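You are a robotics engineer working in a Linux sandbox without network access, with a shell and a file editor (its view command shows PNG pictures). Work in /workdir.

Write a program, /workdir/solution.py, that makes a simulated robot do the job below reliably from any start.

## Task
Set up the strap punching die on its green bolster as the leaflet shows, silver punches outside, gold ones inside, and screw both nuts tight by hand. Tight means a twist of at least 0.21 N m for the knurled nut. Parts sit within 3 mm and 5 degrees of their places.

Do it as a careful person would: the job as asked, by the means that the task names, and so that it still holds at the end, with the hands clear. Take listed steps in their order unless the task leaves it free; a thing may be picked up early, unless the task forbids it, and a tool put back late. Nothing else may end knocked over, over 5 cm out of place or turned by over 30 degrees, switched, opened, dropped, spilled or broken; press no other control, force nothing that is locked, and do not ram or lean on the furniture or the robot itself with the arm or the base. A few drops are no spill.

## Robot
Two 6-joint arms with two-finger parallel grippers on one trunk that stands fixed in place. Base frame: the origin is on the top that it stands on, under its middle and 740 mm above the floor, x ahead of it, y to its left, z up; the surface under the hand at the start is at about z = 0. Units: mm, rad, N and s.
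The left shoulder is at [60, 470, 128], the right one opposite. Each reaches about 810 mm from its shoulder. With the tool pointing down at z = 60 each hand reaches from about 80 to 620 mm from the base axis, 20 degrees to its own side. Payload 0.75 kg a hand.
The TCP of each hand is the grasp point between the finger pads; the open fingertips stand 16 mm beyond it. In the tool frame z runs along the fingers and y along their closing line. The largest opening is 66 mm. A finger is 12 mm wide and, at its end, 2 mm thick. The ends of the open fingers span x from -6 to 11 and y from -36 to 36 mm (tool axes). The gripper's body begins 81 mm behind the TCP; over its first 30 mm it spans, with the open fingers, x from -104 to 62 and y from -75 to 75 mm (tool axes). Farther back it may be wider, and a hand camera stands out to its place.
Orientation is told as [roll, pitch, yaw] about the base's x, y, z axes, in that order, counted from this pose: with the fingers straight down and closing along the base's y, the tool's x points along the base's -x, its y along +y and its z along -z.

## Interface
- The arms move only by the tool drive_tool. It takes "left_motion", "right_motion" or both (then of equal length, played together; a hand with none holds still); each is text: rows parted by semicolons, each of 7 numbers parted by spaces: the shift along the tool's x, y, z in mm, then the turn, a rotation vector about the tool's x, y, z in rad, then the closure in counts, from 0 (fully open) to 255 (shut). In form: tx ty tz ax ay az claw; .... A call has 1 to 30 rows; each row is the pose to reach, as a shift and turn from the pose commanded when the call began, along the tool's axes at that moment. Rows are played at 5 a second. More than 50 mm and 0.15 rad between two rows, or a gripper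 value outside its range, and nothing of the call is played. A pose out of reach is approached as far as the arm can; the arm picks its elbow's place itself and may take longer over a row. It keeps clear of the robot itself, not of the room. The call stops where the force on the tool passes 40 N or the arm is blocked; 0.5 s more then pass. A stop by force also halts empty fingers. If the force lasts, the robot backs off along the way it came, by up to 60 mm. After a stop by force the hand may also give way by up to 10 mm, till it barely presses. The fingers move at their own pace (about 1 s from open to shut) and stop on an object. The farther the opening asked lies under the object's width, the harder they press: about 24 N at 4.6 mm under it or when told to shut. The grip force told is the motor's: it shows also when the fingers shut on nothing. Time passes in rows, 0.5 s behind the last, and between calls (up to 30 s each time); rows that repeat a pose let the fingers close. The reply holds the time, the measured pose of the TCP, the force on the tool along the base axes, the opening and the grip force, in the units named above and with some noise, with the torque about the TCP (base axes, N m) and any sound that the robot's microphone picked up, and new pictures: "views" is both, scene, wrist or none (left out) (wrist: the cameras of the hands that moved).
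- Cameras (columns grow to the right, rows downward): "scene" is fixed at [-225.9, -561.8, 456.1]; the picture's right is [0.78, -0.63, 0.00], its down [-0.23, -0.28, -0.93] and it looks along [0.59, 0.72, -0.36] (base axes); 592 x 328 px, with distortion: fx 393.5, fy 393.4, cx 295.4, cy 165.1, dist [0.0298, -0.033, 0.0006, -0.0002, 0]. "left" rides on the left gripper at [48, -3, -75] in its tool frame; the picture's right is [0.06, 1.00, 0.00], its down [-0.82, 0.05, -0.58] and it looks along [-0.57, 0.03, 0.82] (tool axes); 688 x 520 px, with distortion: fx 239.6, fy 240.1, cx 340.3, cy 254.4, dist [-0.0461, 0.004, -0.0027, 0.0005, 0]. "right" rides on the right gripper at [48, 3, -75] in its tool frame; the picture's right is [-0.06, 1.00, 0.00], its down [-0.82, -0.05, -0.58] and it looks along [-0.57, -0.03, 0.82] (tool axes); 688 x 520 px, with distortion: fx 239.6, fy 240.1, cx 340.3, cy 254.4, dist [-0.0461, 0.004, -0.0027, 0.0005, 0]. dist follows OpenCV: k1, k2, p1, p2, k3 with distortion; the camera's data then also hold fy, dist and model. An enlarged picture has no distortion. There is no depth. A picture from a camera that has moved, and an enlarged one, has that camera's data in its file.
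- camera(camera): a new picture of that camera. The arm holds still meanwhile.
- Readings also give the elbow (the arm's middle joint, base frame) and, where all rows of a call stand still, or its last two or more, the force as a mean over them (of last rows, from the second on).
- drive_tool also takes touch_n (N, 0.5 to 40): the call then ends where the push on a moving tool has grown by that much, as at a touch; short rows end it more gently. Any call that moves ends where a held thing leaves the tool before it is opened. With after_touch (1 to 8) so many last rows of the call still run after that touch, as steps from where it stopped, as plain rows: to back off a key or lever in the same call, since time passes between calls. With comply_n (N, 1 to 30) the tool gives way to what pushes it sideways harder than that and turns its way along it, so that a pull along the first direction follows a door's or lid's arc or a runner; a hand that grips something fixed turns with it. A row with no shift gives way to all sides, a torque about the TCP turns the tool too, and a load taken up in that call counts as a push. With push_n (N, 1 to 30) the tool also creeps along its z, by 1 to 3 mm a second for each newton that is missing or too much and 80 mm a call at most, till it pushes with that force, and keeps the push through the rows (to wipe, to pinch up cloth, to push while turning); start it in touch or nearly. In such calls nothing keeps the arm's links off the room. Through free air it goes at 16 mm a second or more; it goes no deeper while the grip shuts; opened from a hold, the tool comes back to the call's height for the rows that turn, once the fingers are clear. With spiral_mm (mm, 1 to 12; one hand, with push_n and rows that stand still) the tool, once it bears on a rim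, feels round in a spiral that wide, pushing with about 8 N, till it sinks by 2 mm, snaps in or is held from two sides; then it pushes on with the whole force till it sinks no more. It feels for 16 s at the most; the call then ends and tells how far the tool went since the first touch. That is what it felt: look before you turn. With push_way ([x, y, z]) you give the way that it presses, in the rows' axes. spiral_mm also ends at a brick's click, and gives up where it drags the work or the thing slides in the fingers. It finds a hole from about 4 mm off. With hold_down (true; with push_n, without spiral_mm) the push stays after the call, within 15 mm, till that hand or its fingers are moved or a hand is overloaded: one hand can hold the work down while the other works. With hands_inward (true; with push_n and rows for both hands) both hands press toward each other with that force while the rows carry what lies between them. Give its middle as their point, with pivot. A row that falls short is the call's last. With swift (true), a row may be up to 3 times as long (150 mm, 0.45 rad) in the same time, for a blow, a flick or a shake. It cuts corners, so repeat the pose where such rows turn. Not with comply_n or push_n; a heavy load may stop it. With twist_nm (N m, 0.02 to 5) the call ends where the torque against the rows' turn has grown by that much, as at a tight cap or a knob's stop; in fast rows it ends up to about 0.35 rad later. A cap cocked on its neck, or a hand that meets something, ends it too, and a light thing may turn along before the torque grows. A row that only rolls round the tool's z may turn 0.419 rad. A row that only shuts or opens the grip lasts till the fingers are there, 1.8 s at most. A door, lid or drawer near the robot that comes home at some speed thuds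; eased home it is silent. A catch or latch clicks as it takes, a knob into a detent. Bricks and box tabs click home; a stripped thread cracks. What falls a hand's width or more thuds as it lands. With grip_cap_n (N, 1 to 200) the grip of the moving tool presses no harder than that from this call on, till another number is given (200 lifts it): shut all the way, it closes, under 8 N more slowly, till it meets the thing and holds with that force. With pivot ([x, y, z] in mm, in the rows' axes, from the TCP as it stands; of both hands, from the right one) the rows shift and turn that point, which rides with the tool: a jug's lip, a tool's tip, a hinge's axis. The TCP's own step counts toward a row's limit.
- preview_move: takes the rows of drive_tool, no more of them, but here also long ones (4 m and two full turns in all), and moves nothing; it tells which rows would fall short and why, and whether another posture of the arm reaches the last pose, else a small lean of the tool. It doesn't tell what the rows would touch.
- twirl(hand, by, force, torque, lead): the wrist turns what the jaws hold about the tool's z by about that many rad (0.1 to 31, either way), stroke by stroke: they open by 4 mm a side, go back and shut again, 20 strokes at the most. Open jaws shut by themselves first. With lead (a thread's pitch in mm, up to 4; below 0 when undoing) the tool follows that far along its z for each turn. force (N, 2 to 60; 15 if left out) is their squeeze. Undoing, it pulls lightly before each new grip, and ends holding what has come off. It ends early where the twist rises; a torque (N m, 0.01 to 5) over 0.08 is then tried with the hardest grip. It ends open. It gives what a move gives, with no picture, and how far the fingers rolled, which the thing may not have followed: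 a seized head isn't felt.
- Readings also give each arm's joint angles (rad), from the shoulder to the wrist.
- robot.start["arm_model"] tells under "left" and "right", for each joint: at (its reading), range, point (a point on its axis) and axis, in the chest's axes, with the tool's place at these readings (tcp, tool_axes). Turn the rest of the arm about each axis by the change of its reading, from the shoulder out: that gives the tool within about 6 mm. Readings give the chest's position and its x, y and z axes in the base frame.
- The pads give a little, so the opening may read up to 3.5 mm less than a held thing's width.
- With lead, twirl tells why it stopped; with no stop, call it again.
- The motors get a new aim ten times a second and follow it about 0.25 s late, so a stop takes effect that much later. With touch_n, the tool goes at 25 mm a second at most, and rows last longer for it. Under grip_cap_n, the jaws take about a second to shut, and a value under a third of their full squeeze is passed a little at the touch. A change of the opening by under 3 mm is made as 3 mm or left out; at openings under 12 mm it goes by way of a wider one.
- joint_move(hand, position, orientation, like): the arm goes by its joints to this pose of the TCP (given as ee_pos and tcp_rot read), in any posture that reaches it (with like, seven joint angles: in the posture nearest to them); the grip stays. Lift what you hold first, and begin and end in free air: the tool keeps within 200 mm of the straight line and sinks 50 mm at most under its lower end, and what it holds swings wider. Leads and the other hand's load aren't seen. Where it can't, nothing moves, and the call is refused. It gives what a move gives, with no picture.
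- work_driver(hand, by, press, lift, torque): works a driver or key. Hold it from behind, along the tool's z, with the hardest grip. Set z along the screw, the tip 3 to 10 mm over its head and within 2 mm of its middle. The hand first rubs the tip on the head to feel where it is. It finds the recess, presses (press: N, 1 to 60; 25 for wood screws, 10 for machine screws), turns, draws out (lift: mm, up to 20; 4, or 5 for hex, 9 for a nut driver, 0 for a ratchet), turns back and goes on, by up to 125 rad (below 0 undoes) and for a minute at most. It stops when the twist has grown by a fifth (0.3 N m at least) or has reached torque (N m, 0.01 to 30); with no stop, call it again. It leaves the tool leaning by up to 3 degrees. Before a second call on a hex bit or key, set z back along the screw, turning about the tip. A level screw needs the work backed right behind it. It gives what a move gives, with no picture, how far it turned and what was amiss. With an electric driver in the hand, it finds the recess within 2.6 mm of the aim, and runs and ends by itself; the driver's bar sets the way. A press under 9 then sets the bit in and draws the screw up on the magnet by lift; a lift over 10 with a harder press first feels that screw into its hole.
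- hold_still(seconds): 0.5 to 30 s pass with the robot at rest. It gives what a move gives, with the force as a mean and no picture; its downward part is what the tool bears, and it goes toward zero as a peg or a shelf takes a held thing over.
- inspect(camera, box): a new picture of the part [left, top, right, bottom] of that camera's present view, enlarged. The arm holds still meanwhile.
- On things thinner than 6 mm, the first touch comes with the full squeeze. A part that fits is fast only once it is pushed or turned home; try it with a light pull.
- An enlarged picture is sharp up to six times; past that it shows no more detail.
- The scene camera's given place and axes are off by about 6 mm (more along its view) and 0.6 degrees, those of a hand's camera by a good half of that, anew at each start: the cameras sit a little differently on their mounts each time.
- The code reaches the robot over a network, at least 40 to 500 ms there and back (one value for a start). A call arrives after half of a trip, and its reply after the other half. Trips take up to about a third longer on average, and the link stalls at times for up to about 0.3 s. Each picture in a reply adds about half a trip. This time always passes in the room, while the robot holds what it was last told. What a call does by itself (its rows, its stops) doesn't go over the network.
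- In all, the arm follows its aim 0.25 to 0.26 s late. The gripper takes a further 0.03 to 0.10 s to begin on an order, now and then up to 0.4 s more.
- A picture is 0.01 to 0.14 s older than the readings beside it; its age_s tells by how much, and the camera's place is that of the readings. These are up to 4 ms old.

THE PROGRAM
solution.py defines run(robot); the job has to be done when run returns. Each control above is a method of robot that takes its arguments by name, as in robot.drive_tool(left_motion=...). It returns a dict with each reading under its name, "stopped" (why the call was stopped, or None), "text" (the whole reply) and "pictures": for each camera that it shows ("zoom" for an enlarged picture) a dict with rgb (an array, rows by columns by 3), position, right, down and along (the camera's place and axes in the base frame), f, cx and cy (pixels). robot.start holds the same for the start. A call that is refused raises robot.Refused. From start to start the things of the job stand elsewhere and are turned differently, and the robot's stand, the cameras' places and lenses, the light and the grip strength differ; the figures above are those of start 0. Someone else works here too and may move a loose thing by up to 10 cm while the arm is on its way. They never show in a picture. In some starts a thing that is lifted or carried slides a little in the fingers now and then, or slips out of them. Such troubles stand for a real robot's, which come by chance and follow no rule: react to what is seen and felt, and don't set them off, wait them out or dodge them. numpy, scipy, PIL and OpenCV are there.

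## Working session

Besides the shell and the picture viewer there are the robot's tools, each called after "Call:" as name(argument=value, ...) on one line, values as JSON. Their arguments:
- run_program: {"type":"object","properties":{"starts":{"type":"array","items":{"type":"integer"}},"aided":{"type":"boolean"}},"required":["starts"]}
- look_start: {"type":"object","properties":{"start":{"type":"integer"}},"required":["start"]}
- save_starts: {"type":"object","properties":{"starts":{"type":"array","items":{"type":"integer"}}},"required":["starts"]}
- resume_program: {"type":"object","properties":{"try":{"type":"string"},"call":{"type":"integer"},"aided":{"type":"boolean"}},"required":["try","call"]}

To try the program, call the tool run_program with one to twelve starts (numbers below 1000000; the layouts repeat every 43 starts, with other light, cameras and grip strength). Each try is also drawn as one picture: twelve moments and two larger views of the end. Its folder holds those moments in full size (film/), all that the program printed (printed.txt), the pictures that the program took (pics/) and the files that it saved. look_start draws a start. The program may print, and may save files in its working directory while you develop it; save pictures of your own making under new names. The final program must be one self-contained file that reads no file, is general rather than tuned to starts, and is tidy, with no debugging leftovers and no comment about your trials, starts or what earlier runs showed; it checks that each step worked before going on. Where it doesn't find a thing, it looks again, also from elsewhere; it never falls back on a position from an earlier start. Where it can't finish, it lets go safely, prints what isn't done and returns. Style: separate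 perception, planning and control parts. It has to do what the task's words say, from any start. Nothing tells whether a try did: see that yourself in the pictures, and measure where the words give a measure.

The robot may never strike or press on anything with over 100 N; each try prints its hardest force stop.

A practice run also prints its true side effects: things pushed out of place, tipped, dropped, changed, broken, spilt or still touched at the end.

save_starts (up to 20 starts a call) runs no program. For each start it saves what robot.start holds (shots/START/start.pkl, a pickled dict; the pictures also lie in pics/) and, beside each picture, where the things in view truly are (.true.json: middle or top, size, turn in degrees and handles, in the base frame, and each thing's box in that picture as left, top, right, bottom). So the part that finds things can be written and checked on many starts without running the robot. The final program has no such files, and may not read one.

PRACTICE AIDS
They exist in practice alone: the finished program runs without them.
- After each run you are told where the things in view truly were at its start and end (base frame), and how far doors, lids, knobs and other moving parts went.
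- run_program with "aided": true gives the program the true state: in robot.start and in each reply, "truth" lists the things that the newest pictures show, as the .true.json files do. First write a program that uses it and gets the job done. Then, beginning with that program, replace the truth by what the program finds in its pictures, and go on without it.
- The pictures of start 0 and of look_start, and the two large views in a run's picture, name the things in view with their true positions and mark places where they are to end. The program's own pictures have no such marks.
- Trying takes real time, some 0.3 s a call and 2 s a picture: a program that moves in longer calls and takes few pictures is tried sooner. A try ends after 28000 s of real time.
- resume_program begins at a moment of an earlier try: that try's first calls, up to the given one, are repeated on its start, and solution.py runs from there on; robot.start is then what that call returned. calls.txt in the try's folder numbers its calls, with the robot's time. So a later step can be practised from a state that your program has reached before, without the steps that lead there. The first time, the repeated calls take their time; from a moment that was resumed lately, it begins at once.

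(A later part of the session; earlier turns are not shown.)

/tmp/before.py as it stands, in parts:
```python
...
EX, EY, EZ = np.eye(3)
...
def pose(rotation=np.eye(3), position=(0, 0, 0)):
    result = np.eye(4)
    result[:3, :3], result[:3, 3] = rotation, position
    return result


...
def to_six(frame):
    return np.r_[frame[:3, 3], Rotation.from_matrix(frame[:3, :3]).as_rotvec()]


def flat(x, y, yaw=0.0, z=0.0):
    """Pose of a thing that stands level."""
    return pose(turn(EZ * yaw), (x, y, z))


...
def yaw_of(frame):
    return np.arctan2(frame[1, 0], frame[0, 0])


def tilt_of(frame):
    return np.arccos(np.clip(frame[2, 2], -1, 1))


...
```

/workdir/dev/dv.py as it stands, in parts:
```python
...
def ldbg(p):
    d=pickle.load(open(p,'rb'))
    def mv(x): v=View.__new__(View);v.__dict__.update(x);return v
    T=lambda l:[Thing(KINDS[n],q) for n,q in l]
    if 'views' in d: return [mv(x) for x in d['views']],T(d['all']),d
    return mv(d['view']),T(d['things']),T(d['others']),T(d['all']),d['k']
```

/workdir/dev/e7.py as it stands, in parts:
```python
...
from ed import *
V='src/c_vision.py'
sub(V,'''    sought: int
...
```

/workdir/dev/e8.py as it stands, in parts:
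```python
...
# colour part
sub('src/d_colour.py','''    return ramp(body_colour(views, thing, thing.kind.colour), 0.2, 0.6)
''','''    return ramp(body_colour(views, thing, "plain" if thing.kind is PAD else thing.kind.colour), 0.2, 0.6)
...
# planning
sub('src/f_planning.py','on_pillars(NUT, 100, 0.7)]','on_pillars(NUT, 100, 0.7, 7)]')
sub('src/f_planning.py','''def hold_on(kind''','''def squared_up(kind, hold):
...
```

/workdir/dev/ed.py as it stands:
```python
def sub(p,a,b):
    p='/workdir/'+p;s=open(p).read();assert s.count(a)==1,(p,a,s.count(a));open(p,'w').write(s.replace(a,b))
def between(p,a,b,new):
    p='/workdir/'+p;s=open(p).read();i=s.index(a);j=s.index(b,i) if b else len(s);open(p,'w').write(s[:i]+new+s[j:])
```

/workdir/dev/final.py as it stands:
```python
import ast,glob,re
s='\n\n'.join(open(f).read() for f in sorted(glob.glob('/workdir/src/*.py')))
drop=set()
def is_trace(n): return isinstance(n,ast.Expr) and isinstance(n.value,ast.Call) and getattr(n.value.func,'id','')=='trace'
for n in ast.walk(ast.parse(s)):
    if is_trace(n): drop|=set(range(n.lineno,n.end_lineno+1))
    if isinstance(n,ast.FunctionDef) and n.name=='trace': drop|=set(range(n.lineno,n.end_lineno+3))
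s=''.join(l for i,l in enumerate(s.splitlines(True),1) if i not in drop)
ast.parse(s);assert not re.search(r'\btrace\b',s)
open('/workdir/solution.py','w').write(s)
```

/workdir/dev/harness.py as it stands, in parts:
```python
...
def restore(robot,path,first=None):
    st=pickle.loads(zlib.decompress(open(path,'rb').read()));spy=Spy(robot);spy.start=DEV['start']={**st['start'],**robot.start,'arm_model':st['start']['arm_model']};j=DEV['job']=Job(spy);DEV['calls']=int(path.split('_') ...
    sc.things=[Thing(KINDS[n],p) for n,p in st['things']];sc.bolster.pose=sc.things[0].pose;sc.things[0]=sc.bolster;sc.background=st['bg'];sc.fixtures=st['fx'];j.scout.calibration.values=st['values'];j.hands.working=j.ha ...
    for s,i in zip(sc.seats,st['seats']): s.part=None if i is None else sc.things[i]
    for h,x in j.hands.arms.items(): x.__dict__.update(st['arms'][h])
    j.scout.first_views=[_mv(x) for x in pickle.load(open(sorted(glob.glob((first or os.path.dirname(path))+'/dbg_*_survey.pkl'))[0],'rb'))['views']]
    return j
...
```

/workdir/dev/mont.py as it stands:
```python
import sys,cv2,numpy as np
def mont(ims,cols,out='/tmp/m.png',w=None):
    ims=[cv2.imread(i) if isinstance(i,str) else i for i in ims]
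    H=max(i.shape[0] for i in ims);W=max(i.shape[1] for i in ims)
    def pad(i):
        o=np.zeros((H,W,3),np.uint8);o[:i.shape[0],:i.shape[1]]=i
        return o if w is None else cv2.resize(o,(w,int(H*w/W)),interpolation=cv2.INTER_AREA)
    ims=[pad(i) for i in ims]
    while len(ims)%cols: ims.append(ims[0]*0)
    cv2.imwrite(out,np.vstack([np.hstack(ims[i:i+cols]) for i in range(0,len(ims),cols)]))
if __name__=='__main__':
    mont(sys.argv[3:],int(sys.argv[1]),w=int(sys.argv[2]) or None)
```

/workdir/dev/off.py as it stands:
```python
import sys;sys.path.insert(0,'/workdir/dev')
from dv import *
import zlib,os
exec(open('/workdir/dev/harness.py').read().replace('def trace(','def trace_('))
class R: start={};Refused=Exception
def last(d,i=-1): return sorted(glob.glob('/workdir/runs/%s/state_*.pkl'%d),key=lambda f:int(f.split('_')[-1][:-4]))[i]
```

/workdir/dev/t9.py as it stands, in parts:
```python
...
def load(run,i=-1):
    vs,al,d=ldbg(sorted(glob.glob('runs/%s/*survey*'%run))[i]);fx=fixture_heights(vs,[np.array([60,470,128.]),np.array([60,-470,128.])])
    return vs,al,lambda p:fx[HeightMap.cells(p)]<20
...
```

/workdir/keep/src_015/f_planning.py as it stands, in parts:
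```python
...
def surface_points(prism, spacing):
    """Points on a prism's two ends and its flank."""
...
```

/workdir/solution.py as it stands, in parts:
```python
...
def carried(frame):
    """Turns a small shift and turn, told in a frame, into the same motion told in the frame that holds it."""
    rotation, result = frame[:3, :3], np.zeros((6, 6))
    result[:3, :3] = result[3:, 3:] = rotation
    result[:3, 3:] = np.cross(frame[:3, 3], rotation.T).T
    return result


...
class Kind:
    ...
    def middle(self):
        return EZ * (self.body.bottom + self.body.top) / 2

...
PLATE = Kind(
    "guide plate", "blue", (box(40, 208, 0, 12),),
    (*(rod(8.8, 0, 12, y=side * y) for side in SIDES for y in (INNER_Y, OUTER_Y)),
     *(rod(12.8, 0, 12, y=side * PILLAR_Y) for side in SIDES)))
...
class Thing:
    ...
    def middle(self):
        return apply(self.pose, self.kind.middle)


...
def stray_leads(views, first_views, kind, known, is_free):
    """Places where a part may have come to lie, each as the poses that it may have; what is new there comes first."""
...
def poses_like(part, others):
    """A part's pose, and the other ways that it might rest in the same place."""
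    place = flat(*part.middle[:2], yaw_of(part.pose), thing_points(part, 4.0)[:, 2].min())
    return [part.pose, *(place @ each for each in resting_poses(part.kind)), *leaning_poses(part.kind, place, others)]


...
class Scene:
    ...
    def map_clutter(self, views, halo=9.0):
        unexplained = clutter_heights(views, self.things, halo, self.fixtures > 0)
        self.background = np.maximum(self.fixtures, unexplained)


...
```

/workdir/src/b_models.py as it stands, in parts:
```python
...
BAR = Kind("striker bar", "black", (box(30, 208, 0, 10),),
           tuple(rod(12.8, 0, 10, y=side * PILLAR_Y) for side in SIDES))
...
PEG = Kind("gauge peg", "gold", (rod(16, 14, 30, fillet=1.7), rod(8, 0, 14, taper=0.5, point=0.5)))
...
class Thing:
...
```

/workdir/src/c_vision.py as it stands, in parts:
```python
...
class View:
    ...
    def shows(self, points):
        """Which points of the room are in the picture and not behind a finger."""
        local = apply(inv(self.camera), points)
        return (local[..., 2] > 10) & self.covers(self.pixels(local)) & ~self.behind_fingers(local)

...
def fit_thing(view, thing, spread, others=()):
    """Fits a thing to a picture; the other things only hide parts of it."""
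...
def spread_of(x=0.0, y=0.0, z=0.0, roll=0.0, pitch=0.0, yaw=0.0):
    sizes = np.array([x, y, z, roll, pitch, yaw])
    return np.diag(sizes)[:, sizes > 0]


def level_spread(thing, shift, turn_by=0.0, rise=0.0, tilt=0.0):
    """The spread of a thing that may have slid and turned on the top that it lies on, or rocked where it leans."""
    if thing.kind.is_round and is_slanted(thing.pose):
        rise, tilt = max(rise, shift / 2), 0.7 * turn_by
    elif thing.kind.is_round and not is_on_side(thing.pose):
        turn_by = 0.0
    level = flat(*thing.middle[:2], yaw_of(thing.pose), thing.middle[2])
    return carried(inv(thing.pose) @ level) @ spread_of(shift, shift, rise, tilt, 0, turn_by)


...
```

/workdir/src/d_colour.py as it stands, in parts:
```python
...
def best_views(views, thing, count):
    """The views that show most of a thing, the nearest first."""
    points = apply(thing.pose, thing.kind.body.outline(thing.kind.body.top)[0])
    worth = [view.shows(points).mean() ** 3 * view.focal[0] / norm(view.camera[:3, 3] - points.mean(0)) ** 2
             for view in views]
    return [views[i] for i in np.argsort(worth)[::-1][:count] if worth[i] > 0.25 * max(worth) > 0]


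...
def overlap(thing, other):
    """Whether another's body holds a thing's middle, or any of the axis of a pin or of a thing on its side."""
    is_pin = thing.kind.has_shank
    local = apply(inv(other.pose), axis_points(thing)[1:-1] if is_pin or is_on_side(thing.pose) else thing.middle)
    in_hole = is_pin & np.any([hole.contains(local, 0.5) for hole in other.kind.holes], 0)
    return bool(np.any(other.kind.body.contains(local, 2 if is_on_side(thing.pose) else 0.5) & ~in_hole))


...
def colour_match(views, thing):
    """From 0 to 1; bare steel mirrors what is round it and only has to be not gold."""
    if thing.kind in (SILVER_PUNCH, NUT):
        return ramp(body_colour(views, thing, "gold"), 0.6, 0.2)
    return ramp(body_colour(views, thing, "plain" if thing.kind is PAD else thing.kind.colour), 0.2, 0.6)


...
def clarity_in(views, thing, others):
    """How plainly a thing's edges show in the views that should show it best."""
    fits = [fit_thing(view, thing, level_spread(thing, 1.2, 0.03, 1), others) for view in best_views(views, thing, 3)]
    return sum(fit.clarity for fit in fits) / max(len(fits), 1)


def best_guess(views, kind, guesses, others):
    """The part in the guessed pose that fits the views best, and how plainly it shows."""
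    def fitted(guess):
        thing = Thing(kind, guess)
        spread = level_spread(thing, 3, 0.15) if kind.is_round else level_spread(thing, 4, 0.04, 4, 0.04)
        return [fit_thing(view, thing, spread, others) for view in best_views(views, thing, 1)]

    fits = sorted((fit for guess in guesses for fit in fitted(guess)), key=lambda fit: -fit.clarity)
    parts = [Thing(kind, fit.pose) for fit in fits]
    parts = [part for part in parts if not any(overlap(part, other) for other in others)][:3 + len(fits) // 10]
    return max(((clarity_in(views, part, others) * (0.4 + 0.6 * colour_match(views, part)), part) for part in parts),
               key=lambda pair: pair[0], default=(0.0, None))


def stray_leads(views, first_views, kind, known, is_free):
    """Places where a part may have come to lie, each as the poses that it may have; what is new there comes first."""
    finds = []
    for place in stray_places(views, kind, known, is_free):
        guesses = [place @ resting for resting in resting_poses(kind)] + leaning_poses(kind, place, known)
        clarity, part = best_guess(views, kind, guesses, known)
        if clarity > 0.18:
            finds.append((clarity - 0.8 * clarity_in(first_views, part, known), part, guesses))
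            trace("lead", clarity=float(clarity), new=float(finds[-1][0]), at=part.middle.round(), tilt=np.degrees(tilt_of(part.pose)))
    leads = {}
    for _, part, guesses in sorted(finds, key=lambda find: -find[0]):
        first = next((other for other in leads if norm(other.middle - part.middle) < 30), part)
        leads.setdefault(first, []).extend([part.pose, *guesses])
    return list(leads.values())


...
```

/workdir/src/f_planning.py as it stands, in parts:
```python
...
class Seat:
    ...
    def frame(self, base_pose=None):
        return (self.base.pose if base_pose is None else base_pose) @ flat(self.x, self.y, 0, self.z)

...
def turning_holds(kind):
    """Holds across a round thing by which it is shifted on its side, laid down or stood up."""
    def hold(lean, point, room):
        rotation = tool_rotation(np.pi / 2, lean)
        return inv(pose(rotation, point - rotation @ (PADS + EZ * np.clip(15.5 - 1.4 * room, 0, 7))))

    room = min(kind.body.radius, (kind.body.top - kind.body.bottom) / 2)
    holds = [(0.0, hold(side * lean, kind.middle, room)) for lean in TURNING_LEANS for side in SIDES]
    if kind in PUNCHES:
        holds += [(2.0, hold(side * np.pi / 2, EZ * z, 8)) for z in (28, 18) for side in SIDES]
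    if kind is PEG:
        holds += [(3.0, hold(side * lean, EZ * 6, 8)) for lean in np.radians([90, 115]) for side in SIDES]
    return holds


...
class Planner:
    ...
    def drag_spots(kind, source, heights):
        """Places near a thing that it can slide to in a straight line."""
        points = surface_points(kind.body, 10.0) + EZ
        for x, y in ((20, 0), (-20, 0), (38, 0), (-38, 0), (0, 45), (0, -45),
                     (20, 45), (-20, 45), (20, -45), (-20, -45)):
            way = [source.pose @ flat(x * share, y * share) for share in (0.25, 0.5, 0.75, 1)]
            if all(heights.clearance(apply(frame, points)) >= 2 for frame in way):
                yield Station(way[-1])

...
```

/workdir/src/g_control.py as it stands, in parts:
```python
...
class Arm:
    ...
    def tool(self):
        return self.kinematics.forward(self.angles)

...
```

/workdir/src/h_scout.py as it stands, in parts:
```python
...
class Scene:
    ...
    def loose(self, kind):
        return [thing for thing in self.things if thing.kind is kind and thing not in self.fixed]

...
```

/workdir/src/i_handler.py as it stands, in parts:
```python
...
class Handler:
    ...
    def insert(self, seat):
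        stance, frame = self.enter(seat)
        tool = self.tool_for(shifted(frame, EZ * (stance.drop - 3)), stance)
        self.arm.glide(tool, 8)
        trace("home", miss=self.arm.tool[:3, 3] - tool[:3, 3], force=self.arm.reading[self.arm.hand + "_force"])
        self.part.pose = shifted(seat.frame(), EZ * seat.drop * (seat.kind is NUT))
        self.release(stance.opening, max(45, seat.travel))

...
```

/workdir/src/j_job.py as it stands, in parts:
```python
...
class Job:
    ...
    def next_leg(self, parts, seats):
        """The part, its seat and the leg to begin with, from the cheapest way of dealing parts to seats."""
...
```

View /tmp/m.png

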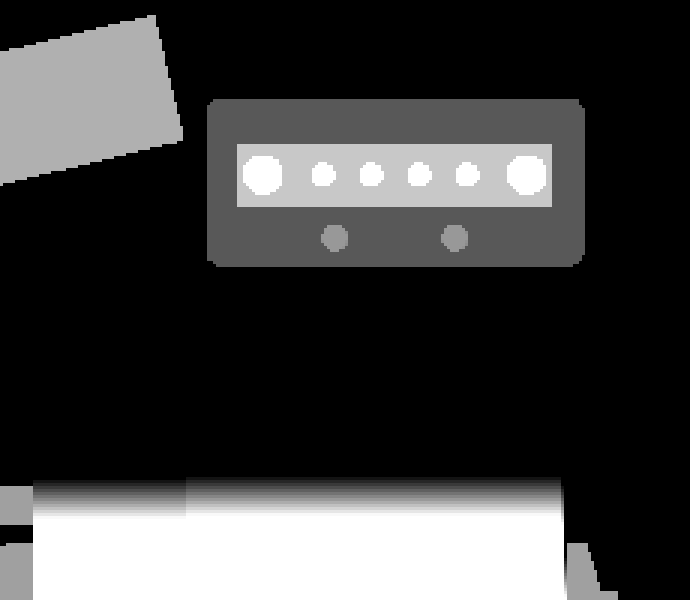

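```bash
cd /workdir && cat > /tmp/e.py <<'EOF'
import sys;sys.path.insert(0,'/workdir/dev')
from ed import sub,between
sub('src/d_colour.py','''def best_guess(views, kind, guesses, others):''','''def settled(kind, frame):
    """The part in a fitted pose; a long one that seems nearly flat on the table lies exactly so."""
    lies_flat = not kind.is_round and tilt_of(frame) < 0.06 and abs(frame[2, 1]) < 0.03 and frame[2, 3] < 3.5
    return Thing(kind, flat(*frame[:2, 3], yaw_of(frame)) if lies_flat else frame)


def best_guess(views, kind, guesses, others):''')
sub('src/d_colour.py','''parts = [Thing(kind, fit.pose) for fit in fits]''','''parts = [settled(kind, fit.pose) for fit in fits]''')
sub('src/f_planning.py','''points = surface_points(kind.body, 10.0) + EZ
''','''points = surface_points(kind.body, 10.0) + 3 * EZ
''')
sub('src/f_planning.py','np.radians([90, 115])','np.radians([90, 115, 135, 145])')
EOF
python3 /tmp/e.py; cat > /tmp/v.py <<'EOF'
exec(open('/workdir/dev/off.py').read())
j=restore(R,last('039_start3'));sc=j.scene;P=j.planner
bar=sc.loose(BAR)[0];bar.pose=settled(BAR,bar.pose).pose
p,s,leg=j.next_leg([bar],sc.steps[7]);print('bar',leg.cost,leg.dragged,leg.end and leg.end.pose[:3,3])
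j=restore(R,last('039_start16'));sc=j.scene;P=j.planner
t0=time.time();p,s,leg=j.next_leg(sc.loose(PEG),[s for s in sc.steps[1] if not s.part]);print('peg',leg.cost,leg.end and leg.end.pose[:3,3],leg.take and leg.take.tool[:3,2],time.time()-t0)
for d in([250,251,252],):
    L=[ldbg('/workdir/runs/039_start12/dbg_%d_exam.pkl'%n) for n in d];vs=[x[0] for x in L];th=L[0][1][0];ot=L[0][2]
    for v in vs:
        for sp in(spread_of(1.2,1.2,1,0,0,.03),spread_of(2,2,2,.02,.1,.02),spread_of(4,4,4,.04,.15,.04)):
            f=fit_thing(v,th,sp,ot);print(round(f.clarity,2),round(f.support,2),to_six(inv(th.pose)@f.pose))
EOF
python3 /tmp/v.py
```

```text
bar 12.962865483517076 True [ 438.33 -116.75    0.  ]
peg 24.51124312406372 [  74.44 -165.56    8.  ] [-0.5   0.5  -0.71] 2.967055320739746
0.37 0.49 [ 1.25  0.26 -0.41  0.   -0.    0.01]
0.73 0.96 [-1.31  0.06  0.57 -0.01  0.26  0.  ]
0.74 0.96 [-1.38  0.03  0.71 -0.01  0.26  0.  ]
0.46 0.59 [ 0.67  0.5  -1.29  0.    0.   -0.01]
0.77 0.98 [-1.57 -0.14 -0.09 -0.02  0.23 -0.  ]
0.77 0.98 [-1.7  -0.19  0.03 -0.02  0.24 -0.  ]
0.37 0.47 [0.01 0.01 0.02 0.   0.   0.  ]
0.79 0.98 [-2.02  0.16  0.33 -0.    0.26 -0.  ]
0.79 0.98 [-2.04  0.18  0.37 -0.01  0.26 -0.  ]
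```

```bash
cd /workdir && cat > /tmp/e.py <<'EOF'
import sys;sys.path.insert(0,'/workdir/dev')
from ed import sub,between
sub('src/c_vision.py','''    level = flat(*thing.middle[:2], yaw_of(thing.pose), thing.middle[2])
    return carried(inv(thing.pose) @ level) @ spread_of(shift, shift, rise, tilt, 0, turn_by)''','''    level = flat(*thing.middle[:2], yaw_of(thing.pose), thing.middle[2])
    sideways = 0.0 if thing.kind.is_round else 2.5 * tilt
    return carried(inv(thing.pose) @ level) @ spread_of(shift, shift, rise, tilt, sideways, turn_by)''')
EOF
python3 /tmp/e.py; cat > /tmp/v.py <<'EOF'
exec(open('/workdir/dev/off.py').read())
L=[ldbg('/workdir/runs/039_start12/dbg_%d_exam.pkl'%n) for n in (250,251,252)];vs=[x[0] for x in L];ot=L[0][2]
j=restore(R,last('039_start12'));sc=j.scene
sv=sorted(glob.glob('/workdir/runs/039_start12/dbg_*_survey.pkl'))[-1];views=ldbg(sv)[0]
known=[t for t in sc.things if t.kind is not PLATE]
leads=stray_leads(views,j.scout.first_views,PLATE,known,sc.is_free);print(len(leads))
c,p=best_guess(vs,PLATE,leads[0],known);print(c,p.middle,np.degrees(tilt_of(p.pose)))
sc.things=known+[p];sc.map_clutter(views)
_,s,leg=j.next_leg([p],sc.steps[3]);print(leg.cost,leg.dragged,leg.take and leg.take.tool[:3,2])
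# flat long parts found in earlier searches stay flat and plain
for f in sorted(glob.glob('/workdir/runs/03[2-9]*/dbg_*_exam.pkl')):
    k=pickle.load(open(f,'rb'))
    if k['things'] and k['things'][0][0] in('striker bar','cutting pad','guide plate') and k['k']['clarity']>.33 and int(f.split('_')[-2])%3==0:
        v,th,ot,al,kk=ldbg(f);c,p=best_guess([v],th[0].kind,poses_like(th[0],ot),ot)
        print(f[14:],th[0].kind.name,round(kk['clarity'],2),th[0].middle,round(kk['tilt'],1),'->',round(c,2),p and p.middle,p and round(np.degrees(tilt_of(p.pose)),1))
EOF
python3 /tmp/v.py; python3 dev/final.py && python3 -c "import solution; print('ok')" && echo "long:" && awk 'length>120' solution.py; echo "bad:"; grep -nE 'open\(|pickle|restore|/workdir|DEV|truth|DROP' solution.py; tail -n 3 solution.py
```

```text
1
0.744507372379303 [420.99 122.09  28.56] 18.125863883925287
1.3811509068640802 False [-0.21  0.23 -0.95]
032_start81/dbg_336_exam.pkl striker bar 0.57 [438.8   27.06   4.67] 0.3 -> 0.58 [439.41  27.97   5.  ] 0.0
032_start98/dbg_261_exam.pkl striker bar 0.6 [458.61 -29.85   3.92] 0.5 -> 0.66 [458.97 -30.85   5.  ] 0.0
039_start12/dbg_189_exam.pkl guide plate 0.38 [420.89 121.53  28.67] 10.5 -> 0.79 [421.   122.07  28.82] 18.0
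039_start12/dbg_210_exam.pkl guide plate 0.37 [421.03 119.96  26.57] 10.0 -> 0.74 [421.32 120.99  28.57] 18.3
039_start12/dbg_252_exam.pkl guide plate 0.4 [420.83 121.55  28.44] 10.4 -> 0.79 [420.89 122.07  28.54] 18.0
039_start12/dbg_273_exam.pkl guide plate 0.34 [421.29 120.15  26.99] 10.2 -> 0.73 [421.17 120.78  28.72] 18.2
039_start3/dbg_045_exam.pkl cutting pad 0.59 [311.67  -4.1   27.99] 2.1 -> 0.63 [311.48  -3.94  27.12] 1.7
039_start3/dbg_048_exam.pkl cutting pad 0.33 [ 489.31 -608.58    9.06] 7.5 -> 0.46 [ 491.14 -600.81   13.87] 2.7
039_start3/dbg_051_exam.pkl cutting pad 0.35 [ 539.74 -303.66    7.69] 7.8 -> 0.48 [ 538.52 -309.95    8.53] 4.0
039_start3/dbg_675_exam.pkl striker bar 0.35 [ 400.5  -112.88    3.9 ] 0.3 -> 0.35 [ 399.56 -112.64    6.59] 10.5
039_start3/dbg_684_exam.pkl striker bar 0.37 [ 400.21 -112.72    4.26] 0.6 -> 0.35 [ 398.88 -114.94   16.29] 6.7
039_start3/dbg_699_exam.pkl striker bar 0.36 [ 400.52 -112.64    3.63] 0.0 -> 0.44 [ 400.67 -112.97    7.65] 2.2
039_start3/dbg_705_exam.pkl striker bar 0.37 [ 400.09 -112.7     4.89] 0.9 -> 0.37 [ 399.96 -112.74    5.45] 8.9
039_start3/dbg_723_exam.pkl striker bar 0.38 [ 400.12 -112.57    4.17] 0.7 -> 0.38 [ 399.05 -113.83   15.27] 8.0
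039_start3/dbg_729_exam.pkl striker bar 0.38 [ 400.57 -112.61    3.2 ] 0.0 -> 0.36 [ 399.26 -112.53    7.05] 10.6
039_start3/dbg_747_exam.pkl striker bar 0.37 [ 400.59 -112.74    3.14] 0.2 -> 0.35 [ 399.43 -112.48    6.79] 10.6
039_start3/dbg_756_exam.pkl striker bar 0.37 [ 400.42 -112.65    4.68] 0.7 -> 0.36 [ 399.29 -114.85   15.97] 6.9
039_start3/dbg_771_exam.pkl striker bar 0.36 [ 400.49 -112.54    3.42] 0.1 -> 0.44 [ 400.96 -112.66    5.  ] 0.0
039_start3/dbg_777_exam.pkl striker bar 0.38 [ 400.7  -112.83    3.23] 0.0 -> 0.39 [ 398.86 -112.75    8.39] 7.2
039_start3/dbg_795_exam.pkl striker bar 0.37 [ 400.53 -112.79    4.24] 0.5 -> 0.36 [ 398.69 -115.06   16.57] 7.1
039_start3/dbg_801_exam.pkl striker bar 0.36 [ 400.63 -112.85    3.42] 0.1 -> 0.43 [ 399.88 -113.21    5.  ] 0.0
039_start4/dbg_135_exam.pkl guide plate 0.62 [438.97 209.54   6.61] 0.1 -> 0.67 [439.24 209.57   6.  ] 0.0
039_start5/dbg_147_exam.pkl guide plate 0.73 [315.47  -6.91  43.53] 0.5 -> 0.68 [315.67  -6.67  43.29] 2.9
ok
long:
bad:

def run(robot):
    Job(robot).run()
```

```bash
cd /workdir && cat > /tmp/e.py <<'EOF'
import sys;sys.path.insert(0,'/workdir/dev')
from ed import sub,between
sub('src/c_vision.py','''    sideways = 0.0 if thing.kind.is_round else 2.5 * tilt
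    return carried(inv(thing.pose) @ level) @ spread_of(shift, shift, rise, tilt, sideways, turn_by)''','''    return carried(inv(thing.pose) @ level) @ spread_of(shift, shift, rise, tilt, 0, turn_by)''')
between('src/d_colour.py','def best_guess(','def stray_leads(','''def best_guess(views, kind, guesses, others):
    """The part in the guessed pose that fits the views best, and how plainly it shows.

    A long part counts as rolled toward one of its edges only where that fits clearly better.
    """
    def fitted(thing, spread):
        return [fit_thing(view, thing, spread, others) for view in best_views(views, thing, 1)]

    def rated(part, doubt=0.0):
        return clarity_in(views, part, others) * (0.4 + 0.6 * colour_match(views, part)) - doubt, part

    sizes = (3, 0.15) if kind.is_round else (4, 0.04, 4, 0.04)
    things = [Thing(kind, guess) for guess in guesses]
    fits = sorted((fit for thing in things for fit in fitted(thing, level_spread(thing, *sizes))),
                  key=lambda fit: -fit.clarity)
    parts = [settled(kind, fit.pose) for fit in fits]
    parts = [part for part in parts if not any(overlap(part, other) for other in others)][:3 + len(fits) // 10]
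    rolled = [Thing(kind, fit.pose) for part in parts if not kind.is_round
              for fit in fitted(part, spread_of(2, 2, 2, 0.02, 0.1, 0.02))]
    return max([rated(part) for part in parts] + [rated(part, 0.12) for part in rolled],
               key=lambda pair: pair[0], default=(0.0, None))


''')
EOF
python3 /tmp/e.py; grep -n "trace" src/d_colour.py | cut -c1-80; python3 /tmp/v.py | cut -c1-130; python3 dev/final.py && python3 -c "import solution; print('ok')" && echo "long:" && awk 'length>120' solution.py; echo "bad:"; grep -nE 'open\(|pickle|restore|/workdir|DEV|truth|DROP' solution.py; tail -n 3 solution.py
```

```text
165:    trace("found", kind=kind.name, scores=[(round(float(score), 2), *map(int
222:        trace("slot", empty=empty, shapes=np.array(list(shapes.values())), g
314:            trace("lead", clarity=float(clarity), new=float(finds[-1][0]), a
1
0.6175011444091797 [420.88 122.07  28.55] 17.971073158165826
1.3510209450301094 False [-0.21  0.23 -0.95]
032_start81/dbg_336_exam.pkl striker bar 0.57 [438.8   27.06   4.67] 0.3 -> 0.58 [439.34  27.9    5.  ] 0.0
032_start98/dbg_261_exam.pkl striker bar 0.6 [458.61 -29.85   3.92] 0.5 -> 0.66 [458.38 -31.38   5.  ] 0.0
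039_start12/dbg_189_exam.pkl guide plate 0.38 [420.89 121.53  28.67] 10.5 -> 0.66 [421.09 122.08  28.81] 18.1
039_start12/dbg_210_exam.pkl guide plate 0.37 [421.03 119.96  26.57] 10.0 -> 0.62 [421.35 120.95  28.53] 18.3
039_start12/dbg_252_exam.pkl guide plate 0.4 [420.83 121.55  28.44] 10.4 -> 0.66 [420.98 122.07  28.54] 18.0
039_start12/dbg_273_exam.pkl guide plate 0.34 [421.29 120.15  26.99] 10.2 -> 0.61 [421.21 120.74  28.69] 18.2
039_start3/dbg_045_exam.pkl cutting pad 0.59 [311.67  -4.1   27.99] 2.1 -> 0.58 [311.4   -4.43  28.09] 0.4
039_start3/dbg_048_exam.pkl cutting pad 0.33 [ 489.31 -608.58    9.06] 7.5 -> 0.45 [ 491.05 -601.11   13.07] 0.5
039_start3/dbg_051_exam.pkl cutting pad 0.35 [ 539.74 -303.66    7.69] 7.8 -> 0.46 [ 547.04 -309.8   -10.93] 1.8
039_start3/dbg_675_exam.pkl striker bar 0.35 [ 400.5  -112.88    3.9 ] 0.3 -> 0.36 [ 400.49 -112.86    5.  ] 0.0
039_start3/dbg_684_exam.pkl striker bar 0.37 [ 400.21 -112.72    4.26] 0.6 -> 0.35 [ 398.48 -115.04   17.23] 6.0
039_start3/dbg_699_exam.pkl striker bar 0.36 [ 400.52 -112.64    3.63] 0.0 -> 0.44 [ 406.05 -111.43   32.38] 1.0
039_start3/dbg_705_exam.pkl striker bar 0.37 [ 400.09 -112.7     4.89] 0.9 -> 0.35 [ 400.28 -112.77    5.  ] 0.0
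039_start3/dbg_723_exam.pkl striker bar 0.38 [ 400.12 -112.57    4.17] 0.7 -> 0.37 [ 398.48 -114.08   15.88] 5.0
039_start3/dbg_729_exam.pkl striker bar 0.38 [ 400.57 -112.61    3.2 ] 0.0 -> 0.35 [ 400.62 -112.62    5.  ] 0.0
039_start3/dbg_747_exam.pkl striker bar 0.37 [ 400.59 -112.74    3.14] 0.2 -> 0.35 [ 400.5  -112.73    5.  ] 0.0
039_start3/dbg_756_exam.pkl striker bar 0.37 [ 400.42 -112.65    4.68] 0.7 -> 0.35 [ 398.82 -114.86   16.92] 5.7
039_start3/dbg_771_exam.pkl striker bar 0.36 [ 400.49 -112.54    3.42] 0.1 -> 0.44 [ 400.52 -112.71    5.  ] 0.0
039_start3/dbg_777_exam.pkl striker bar 0.38 [ 400.7  -112.83    3.23] 0.0 -> 0.36 [ 400.52 -112.83    5.  ] 0.0
039_start3/dbg_795_exam.pkl striker bar 0.37 [ 400.53 -112.79    4.24] 0.5 -> 0.35 [ 398.39 -114.64   16.91] 5.5
039_start3/dbg_801_exam.pkl striker bar 0.36 [ 400.63 -112.85    3.42] 0.1 -> 0.43 [ 400.31 -113.15    5.  ] 0.0
039_start4/dbg_135_exam.pkl guide plate 0.62 [438.97 209.54   6.61] 0.1 -> 0.66 [439.18 209.66   6.  ] 0.0
039_start5/dbg_147_exam.pkl guide plate 0.73 [315.47  -6.91  43.53] 0.5 -> 0.69 [315.47  -6.91  43.54] 0.5
ok
long:
bad:

def run(robot):
    Job(robot).run()
```

```bash
cd /workdir && cat > /tmp/v.py <<'EOF'
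exec(open('/workdir/dev/off.py').read())
G={}
for f in sorted(glob.glob('/workdir/runs/03[2-9]*/dbg_*_exam.pkl')):
    k=pickle.load(open(f,'rb'))
    if k['things'] and k['things'][0][0] in('striker bar','cutting pad','guide plate') and k['k']['clarity']>.3: G.setdefault((f.split('/')[3],k['k']['clarity']),[]).append(f)
for (d,c0),fs in G.items():
    L=[ldbg(f) for f in fs];th=L[0][1][0];ot=L[0][2];c,p=best_guess([x[0] for x in L],th.kind,poses_like(th,ot),ot)
    print(d,len(fs),th.kind.name,round(c0,2),th.middle.round(1),'->',round(c,2),p.middle.round(1),round(np.degrees(tilt_of(p.pose)),1))
EOF
python3 /tmp/v.py; cp -r src keep/src_040; cp solution.py keep/solution_040.py; md5sum solution.py; grep -c "def " solution.py; tail -n 2 solution.py
```

```text
032_start81 3 striker bar 0.57 [438.8  27.1   4.7] -> 0.57 [438.8  27.1   5. ] 0.0
032_start98 3 striker bar 0.6 [458.6 -29.9   3.9] -> 0.61 [458.7 -29.9   5. ] 0.0
039_start12 3 guide plate 0.38 [420.9 121.5  28.7] -> 0.62 [421.1 122.1  28.8] 18.1
039_start12 3 guide plate 0.37 [421.  120.   26.6] -> 0.63 [421.  121.3  28.4] 18.2
039_start12 3 guide plate 0.4 [420.8 121.5  28.4] -> 0.62 [421.  122.1  28.5] 18.0
039_start12 3 guide plate 0.34 [421.3 120.2  27. ] -> 0.62 [421.3 121.3  28.6] 18.2
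039_start3 3 cutting pad 0.59 [311.7  -4.1  28. ] -> 0.58 [311.8  -4.3  28.4] 2.2
039_start3 3 cutting pad 0.33 [ 489.3 -608.6    9.1] -> 0.35 [ 489.3 -602.5    9.4] 2.0
039_start3 3 cutting pad 0.35 [ 539.7 -303.7    7.7] -> 0.36 [ 541.3 -303.2    5.6] 9.9
039_start3 3 striker bar 0.35 [ 400.5 -112.9    3.9] -> 0.36 [ 400.5 -112.9    5. ] 0.0
039_start3 3 striker bar 0.37 [ 400.2 -112.7    4.3] -> 0.37 [ 400.6 -112.8    5. ] 0.0
039_start3 3 striker bar 0.36 [ 400.5 -112.6    3.6] -> 0.36 [ 400.6 -112.7    5. ] 0.0
039_start3 3 striker bar 0.37 [ 400.1 -112.7    4.9] -> 0.36 [ 400.1 -112.7    5. ] 0.0
039_start3 3 striker bar 0.38 [ 400.1 -112.6    4.2] -> 0.38 [ 400.1 -112.7    5. ] 0.0
039_start3 3 striker bar 0.38 [ 400.6 -112.6    3.2] -> 0.37 [ 400.7 -112.6    5. ] 0.0
039_start3 3 striker bar 0.37 [ 400.6 -112.7    3.1] -> 0.37 [ 400.5 -112.7    5. ] 0.0
039_start3 3 striker bar 0.37 [ 400.4 -112.7    4.7] -> 0.37 [ 400.2 -112.7    5. ] 0.0
039_start3 3 striker bar 0.36 [ 400.5 -112.5    3.4] -> 0.36 [ 400.3 -112.5    5. ] 0.0
039_start3 3 striker bar 0.38 [ 400.7 -112.8    3.2] -> 0.38 [ 400.5 -112.8    5. ] 0.0
039_start3 3 striker bar 0.37 [ 400.5 -112.8    4.2] -> 0.37 [ 400.5 -112.8    5. ] 0.0
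039_start3 3 striker bar 0.36 [ 400.6 -112.9    3.4] -> 0.36 [ 400.4 -112.8    5. ] 0.0
039_start4 3 guide plate 0.62 [439.  209.5   6.6] -> 0.61 [439.2 209.7   6. ] 0.0
039_start5 3 guide plate 0.73 [315.5  -6.9  43.5] -> 0.73 [315.5  -6.9  43.5] 0.5
0be3d4d81f8c692f2f7fe6396e216c78  solution.py
273
def run(robot):
    Job(robot).run()
```

Call:
run_program(starts=[63,64,65,66,67,68])

```text
start 63: the program ran to its end; ended at 1381 s after 702 calls; force stops 0; side effects: none; picture: runs/040_start63/film.png
truly, at the start (base frame, mm): cutting pad middle [394.0, 378.0, 6.0], turned 172.0 degrees; guide plate middle [438.0, 179.0, 6.0], turned -92.0 degrees; striker bar middle [422.0, -48.0, 5.0], turned 85.0 degrees; wide hole punch middle [368.0, -238.0, 34.0], turned -85.0 degrees; fine hole punch middle [372.0, -281.0, 34.0], turned -85.0 degrees; fine hole punch middle [318.0, -242.0, 34.0], turned -85.0 degrees; wide hole punch middle [326.0, -329.0, 34.0], turned -85.0 degrees; gauge peg middle [322.0, -286.0, 45.0], turned -85.0 degrees; spacer bush middle [137.0, 214.0, 8.0], turned -131.0 degrees; die spring middle [232.0, 329.0, 20.0], turned -138.0 degrees; gauge peg middle [376.0, -325.0, 45.0], turned -85.0 degrees; spacer bush middle [145.0, 102.0, 8.0], turned 75.0 degrees; die spring middle [183.0, -14.0, 20.0], turned -59.0 degrees; knurled nut middle [218.0, -119.0, 8.0], turned 131.0 degrees; knurled nut middle [139.0, -136.0, 8.0], turned 170.0 degrees; punch stand middle [347.0, -284.0, 22.0], turned -85.0 degrees
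truly, at the end (base frame, mm): cutting pad middle [315.0, -11.0, 24.0], turned 90.0 degrees; guide plate middle [315.0, -10.0, 44.0], turned -90.0 degrees; striker bar middle [315.0, -11.0, 95.0], turned 90.0 degrees; wide hole punch middle [316.0, 38.0, 59.0], turned -46.0 degrees; fine hole punch middle [315.0, 6.0, 59.0], turned -73.0 degrees; fine hole punch middle [315.0, -26.0, 59.0], turned -60.0 degrees; wide hole punch middle [315.0, -58.0, 59.0], turned -30.0 degrees; gauge peg middle [357.0, -50.0, 23.0], turned -135.0 degrees; die spring middle [315.0, 78.0, 70.0], turned -153.0 degrees; gauge peg middle [357.0, 30.0, 23.0], turned -1.0 degrees; spacer bush middle [315.0, -98.0, 30.0], turned 79.0 degrees; die spring middle [316.0, -99.0, 70.0], turned -60.0 degrees; knurled nut middle [315.0, -98.0, 107.0], turned 150.0 degrees; knurled nut middle [315.0, 78.0, 107.0], turned -153.0 degrees; slotted loop middle [260.0, -420.0, 24.0], turned -1.0 degrees; slotted loop middle [260.0, -480.0, 24.0], turned 1.0 degrees
Setback: the spacer bush is not where it was
The die is set up and both nuts are tight.

start 64: the program ran to its end; ended at 1217 s after 622 calls; force stops 0; side effects: none; picture: runs/040_start64/film.png
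truly, at the start (base frame, mm): cutting pad middle [245.0, 213.0, 6.0], turned -86.0 degrees; guide plate middle [435.0, 113.0, 6.0], turned -100.0 degrees; striker bar middle [457.0, -127.0, 5.0], turned -84.0 degrees; wide hole punch middle [377.0, -239.0, 34.0], turned -108.0 degrees; fine hole punch middle [363.0, -281.0, 34.0], turned -108.0 degrees; fine hole punch middle [329.0, -223.0, 34.0], turned -108.0 degrees; wide hole punch middle [302.0, -307.0, 34.0], turned -108.0 degrees; gauge peg middle [315.0, -265.0, 45.0], turned -108.0 degrees; spacer bush middle [212.0, -54.0, 8.0], turned -156.0 degrees; die spring middle [133.0, 14.0, 20.0], turned -19.0 degrees; gauge peg middle [349.0, -322.0, 45.0], turned -108.0 degrees; spacer bush middle [141.0, 227.0, 8.0], turned -125.0 degrees; die spring middle [419.0, 292.0, 20.0], turned -69.0 degrees; knurled nut middle [190.0, -158.0, 8.0], turned 101.0 degrees; knurled nut middle [124.0, -164.0, 8.0], turned 144.0 degrees; punch stand middle [339.0, -273.0, 22.0], turned -108.0 degrees
truly, at the end (base frame, mm): cutting pad middle [316.0, -10.0, 24.0], turned -90.0 degrees; guide plate middle [315.0, -10.0, 44.0], turned 90.0 degrees; striker bar middle [315.0, -11.0, 95.0], turned -90.0 degrees; fine hole punch middle [315.0, -26.0, 59.0], turned -89.0 degrees; fine hole punch middle [315.0, 6.0, 59.0], turned -75.0 degrees; wide hole punch middle [315.0, -58.0, 59.0], turned -45.0 degrees; gauge peg middle [357.0, 30.0, 23.0], turned -144.0 degrees; spacer bush middle [315.0, -98.0, 30.0], turned -108.0 degrees; die spring middle [315.0, -99.0, 70.0], turned 6.0 degrees; gauge peg middle [357.0, -50.0, 23.0], turned -135.0 degrees; die spring middle [315.0, 78.0, 70.0], turned -128.0 degrees; knurled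 nut middle [315.0, -98.0, 107.0], turned 109.0 degrees; knurled nut middle [315.0, 78.0, 107.0], turned 178.0 degrees; slotted loop middle [260.0, -420.0, 24.0], turned -1.0 degrees; slotted loop middle [260.0, -480.0, 24.0], turned 1.0 degrees; slotted loop middle [350.0, -420.0, 24.0], turned 1.0 degrees
The die is set up and both nuts are tight.

start 65: the program ran to its end; ended at 1442 s after 763 calls; force stops 0; side effects: none; picture: runs/040_start65/film.png
truly, at the start (base frame, mm): cutting pad middle [172.0, -18.0, 6.0], turned 77.0 degrees; guide plate middle [142.0, 235.0, 6.0], turned 84.0 degrees; striker bar middle [437.0, -171.0, 5.0], turned 110.0 degrees; wide hole punch middle [351.0, -197.0, 34.0], turned -89.0 degrees; fine hole punch middle [351.0, -241.0, 34.0], turned -89.0 degrees; fine hole punch middle [301.0, -197.0, 34.0], turned -89.0 degrees; wide hole punch middle [302.0, -285.0, 34.0], turned -89.0 degrees; gauge peg middle [301.0, -241.0, 45.0], turned -89.0 degrees; spacer bush middle [278.0, 177.0, 8.0], turned -170.0 degrees; die spring middle [248.0, 9.0, 20.0], turned -45.0 degrees; gauge peg middle [352.0, -285.0, 45.0], turned -89.0 degrees; spacer bush middle [234.0, 171.0, 8.0], turned -4.0 degrees; die spring middle [293.0, 247.0, 20.0], turned -79.0 degrees; knurled nut middle [240.0, -237.0, 8.0], turned -86.0 degrees; knurled nut middle [281.0, -356.0, 8.0], turned 150.0 degrees; punch stand middle [326.0, -241.0, 22.0], turned -89.0 degrees
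truly, at the end (base frame, mm): cutting pad middle [315.0, -9.0, 24.0], turned 90.0 degrees; guide plate middle [315.0, -10.0, 44.0], turned 90.0 degrees; striker bar middle [315.0, -11.0, 95.0], turned 90.0 degrees; wide hole punch middle [316.0, 39.0, 59.0], turned -59.0 degrees; fine hole punch middle [315.0, -25.0, 59.0], turned -90.0 degrees; fine hole punch middle [316.0, 7.0, 59.0], turned -45.0 degrees; wide hole punch middle [316.0, -57.0, 59.0], turned -46.0 degrees; gauge peg middle [357.0, -50.0, 23.0], turned -123.0 degrees; spacer bush middle [315.0, -98.0, 30.0], turned -172.0 degrees; die spring middle [315.0, -98.0, 70.0], turned 0.0 degrees; gauge peg middle [357.0, 30.0, 23.0], turned -32.0 degrees; spacer bush middle [315.0, 78.0, 30.0], turned -66.0 degrees; die spring middle [315.0, 78.0, 70.0], turned -93.0 degrees; knurled nut middle [315.0, 78.0, 107.0], turned -49.0 degrees; knurled nut middle [315.0, -98.0, 107.0], turned 112.0 degrees; slotted loop middle [260.0, -420.0, 24.0], turned -1.0 degrees
Setback: the left arm did not arrive: stopped in row 8 (left hand): the held thing left the tool; the commanded pose is now the measured one
Setback: the left arm did not arrive: stopped in row 5 (left hand): the held thing left the tool; the commanded pose is now the measured one
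The die is set up and both nuts are tight.

start 66: the program ran to its end; ended at 1165 s after 631 calls; force stops 0; side effects: none; picture: runs/040_start66/film.png
truly, at the start (base frame, mm): cutting pad middle [132.0, 106.0, 6.0], turned 109.0 degrees; guide plate middle [429.0, 412.0, 6.0], turned 100.0 degrees; striker bar middle [428.0, 126.0, 5.0], turned 113.0 degrees; wide hole punch middle [459.0, -70.0, 34.0], turned -99.0 degrees; fine hole punch middle [452.0, -113.0, 34.0], turned -99.0 degrees; fine hole punch middle [410.0, -62.0, 34.0], turned -99.0 degrees; wide hole punch middle [395.0, -149.0, 34.0], turned -99.0 degrees; gauge peg middle [403.0, -105.0, 45.0], turned -99.0 degrees; spacer bush middle [340.0, 316.0, 8.0], turned 154.0 degrees; die spring middle [254.0, 306.0, 20.0], turned -156.0 degrees; gauge peg middle [445.0, -157.0, 45.0], turned -99.0 degrees; spacer bush middle [157.0, 252.0, 8.0], turned 60.0 degrees; die spring middle [282.0, 359.0, 20.0], turned 115.0 degrees; knurled nut middle [145.0, -31.0, 8.0], turned 104.0 degrees; knurled nut middle [134.0, -187.0, 8.0], turned 111.0 degrees; slotted loop middle [260.0, -440.0, 24.0], turned 0.0 degrees
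truly, at the end (base frame, mm): cutting pad middle [315.0, 90.0, 24.0], turned 90.0 degrees; guide plate middle [315.0, 90.0, 44.0], turned 90.0 degrees; striker bar middle [315.0, 90.0, 95.0], turned 90.0 degrees; wide hole punch middle [314.0, 138.0, 59.0], turned -60.0 degrees; fine hole punch middle [315.0, 75.0, 59.0], turned -90.0 degrees; fine hole punch middle [315.0, 106.0, 59.0], turned -120.0 degrees; wide hole punch middle [314.0, 43.0, 59.0], turned -60.0 degrees; gauge peg middle [357.0, 130.0, 23.0], turned 149.0 degrees; spacer bush middle [315.0, 2.0, 30.0], turned 110.0 degrees; die spring middle [315.0, 3.0, 70.0], turned -172.0 degrees; gauge peg middle [357.0, 50.0, 23.0], turned -120.0 degrees; die spring middle [315.0, 179.0, 70.0], turned 27.0 degrees; knurled nut middle [315.0, 178.0, 107.0], turned 136.0 degrees; knurled nut middle [315.0, 2.0, 107.0], turned 99.0 degrees; slotted loop middle [260.0, -440.0, 24.0], turned 0.0 degrees; slotted loop middle [260.0, -380.0, 24.0], turned 1.0 degrees
The die is set up and both nuts are tight.

start 67: the program ran to its end; ended at 1402 s after 734 calls; force stops 0; side effects: none; picture: runs/040_start67/film.png
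truly, at the start (base frame, mm): cutting pad middle [118.0, 270.0, 6.0], turned 167.0 degrees; guide plate middle [324.0, 252.0, 6.0], turned -94.0 degrees; striker bar middle [481.0, -91.0, 5.0], turned -90.0 degrees; wide hole punch middle [376.0, -181.0, 34.0], turned -103.0 degrees; fine hole punch middle [367.0, -224.0, 34.0], turned -103.0 degrees; fine hole punch middle [328.0, -170.0, 34.0], turned -103.0 degrees; wide hole punch middle [308.0, -256.0, 34.0], turned -103.0 degrees; gauge peg middle [318.0, -213.0, 45.0], turned -103.0 degrees; spacer bush middle [253.0, -94.0, 8.0], turned -145.0 degrees; die spring middle [230.0, 144.0, 20.0], turned -60.0 degrees; gauge peg middle [357.0, -267.0, 45.0], turned -103.0 degrees; spacer bush middle [406.0, -81.0, 8.0], turned -166.0 degrees; die spring middle [398.0, 333.0, 20.0], turned 99.0 degrees; knurled nut middle [129.0, -112.0, 8.0], turned 111.0 degrees; knurled nut middle [231.0, -239.0, 8.0], turned 9.0 degrees; punch stand middle [342.0, -219.0, 22.0], turned -103.0 degrees
truly, at the end (base frame, mm): cutting pad middle [315.0, -10.0, 24.0], turned 90.0 degrees; guide plate middle [315.0, -10.0, 44.0], turned -90.0 degrees; striker bar middle [315.0, -10.0, 95.0], turned -90.0 degrees; wide hole punch middle [316.0, 39.0, 59.0], turned -73.0 degrees; fine hole punch middle [316.0, 6.0, 59.0], turned -59.0 degrees; fine hole punch middle [315.0, -25.0, 59.0], turned -61.0 degrees; wide hole punch middle [316.0, -57.0, 59.0], turned -75.0 degrees; gauge peg middle [357.0, -50.0, 23.0], turned -136.0 degrees; die spring middle [316.0, -98.0, 70.0], turned -51.0 degrees; gauge peg middle [357.0, 30.0, 23.0], turned -31.0 degrees; spacer bush middle [315.0, -98.0, 30.0], turned -157.0 degrees; die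 spring middle [315.0, 78.0, 70.0], turned 52.0 degrees; knurled nut middle [315.0, 78.0, 107.0], turned 148.0 degrees; knurled nut middle [315.0, -98.0, 107.0], turned -2.0 degrees; slotted loop middle [260.0, -420.0, 24.0], turned -1.0 degrees; slotted loop middle [260.0, -480.0, 24.0], turned 1.0 degrees
Setback: the knurled nut is not where it was
The die is set up and both nuts are tight.

start 68: the program ran to its end; ended at 1386 s after 748 calls; force stops 0; side effects: none; picture: runs/040_start68/film.png
truly, at the start (base frame, mm): cutting pad middle [435.0, 350.0, 6.0], turned 82.0 degrees; guide plate middle [428.0, 95.0, 6.0], turned -107.0 degrees; striker bar middle [435.0, -261.0, 5.0], turned -75.0 degrees; wide hole punch middle [315.0, -187.0, 34.0], turned -85.0 degrees; fine hole punch middle [319.0, -231.0, 34.0], turned -85.0 degrees; fine hole punch middle [265.0, -192.0, 34.0], turned -85.0 degrees; wide hole punch middle [273.0, -280.0, 34.0], turned -85.0 degrees; gauge peg middle [269.0, -236.0, 45.0], turned -85.0 degrees; spacer bush middle [121.0, -48.0, 8.0], turned 36.0 degrees; die spring middle [255.0, 239.0, 20.0], turned 163.0 degrees; gauge peg middle [323.0, -275.0, 45.0], turned -85.0 degrees; spacer bush middle [198.0, 4.0, 8.0], turned -22.0 degrees; die spring middle [244.0, 102.0, 20.0], turned -99.0 degrees; knurled nut middle [84.0, -137.0, 8.0], turned 129.0 degrees; knurled nut middle [86.0, -320.0, 8.0], turned 24.0 degrees; punch stand middle [294.0, -233.0, 22.0], turned -85.0 degrees
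truly, at the end (base frame, mm): cutting pad middle [316.0, -11.0, 24.0], turned 90.0 degrees; guide plate middle [315.0, -10.0, 44.0], turned 90.0 degrees; striker bar middle [315.0, -11.0, 95.0], turned -90.0 degrees; wide hole punch middle [314.0, 39.0, 59.0], turned -57.0 degrees; fine hole punch middle [315.0, 7.0, 59.0], turned -75.0 degrees; fine hole punch middle [315.0, -25.0, 59.0], turned -75.0 degrees; wide hole punch middle [315.0, -57.0, 59.0], turned -31.0 degrees; gauge peg middle [357.0, 30.0, 23.0], turned 26.0 degrees; spacer bush middle [315.0, 78.0, 30.0], turned -64.0 degrees; die spring middle [315.0, 78.0, 70.0], turned 143.0 degrees; gauge peg middle [357.0, -50.0, 23.0], turned 57.0 degrees; spacer bush middle [315.0, -98.0, 30.0], turned 79.0 degrees; die spring middle [315.0, -98.0, 70.0], turned -53.0 degrees; knurled nut middle [315.0, 78.0, 107.0], turned 178.0 degrees; knurled nut middle [315.0, -98.0, 107.0], turned 1.0 degrees; slotted loop middle [260.0, -420.0, 24.0], turned -1.0 degrees
Setback: the left arm did not arrive: stopped in row 7 (left hand): the held thing left the tool; the commanded pose is now the measured one
The die is set up and both nuts are tight.
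```

```bash
cd /workdir && md5sum solution.py && cat > dev/ends.py <<'EOF'
import sys,glob,cv2;sys.path.insert(0,'/workdir/dev')
from mont import mont
ims=[]
for d in sys.argv[1:]:
    im=cv2.imread(sorted(glob.glob('/workdir/runs/%s/film/*.png'%d))[-1]);H,W=im.shape[:2]
    c=cv2.resize(im[int(H*.42):int(H*.92),int(W*.38):int(W*.85)],None,fx=620/(W*.47),fy=620/(W*.47),interpolation=cv2.INTER_CUBIC)
    cv2.putText(c,d,(5,18),0,.6,(0,255,255),2);ims.append(c)
mont(ims,3)
EOF
rm -f /tmp/m.png; python3 dev/ends.py 040_start63 040_start64 040_start65 040_start66 040_start67 040_start68
```

```text
0be3d4d81f8c692f2f7fe6396e216c78  solution.py
```

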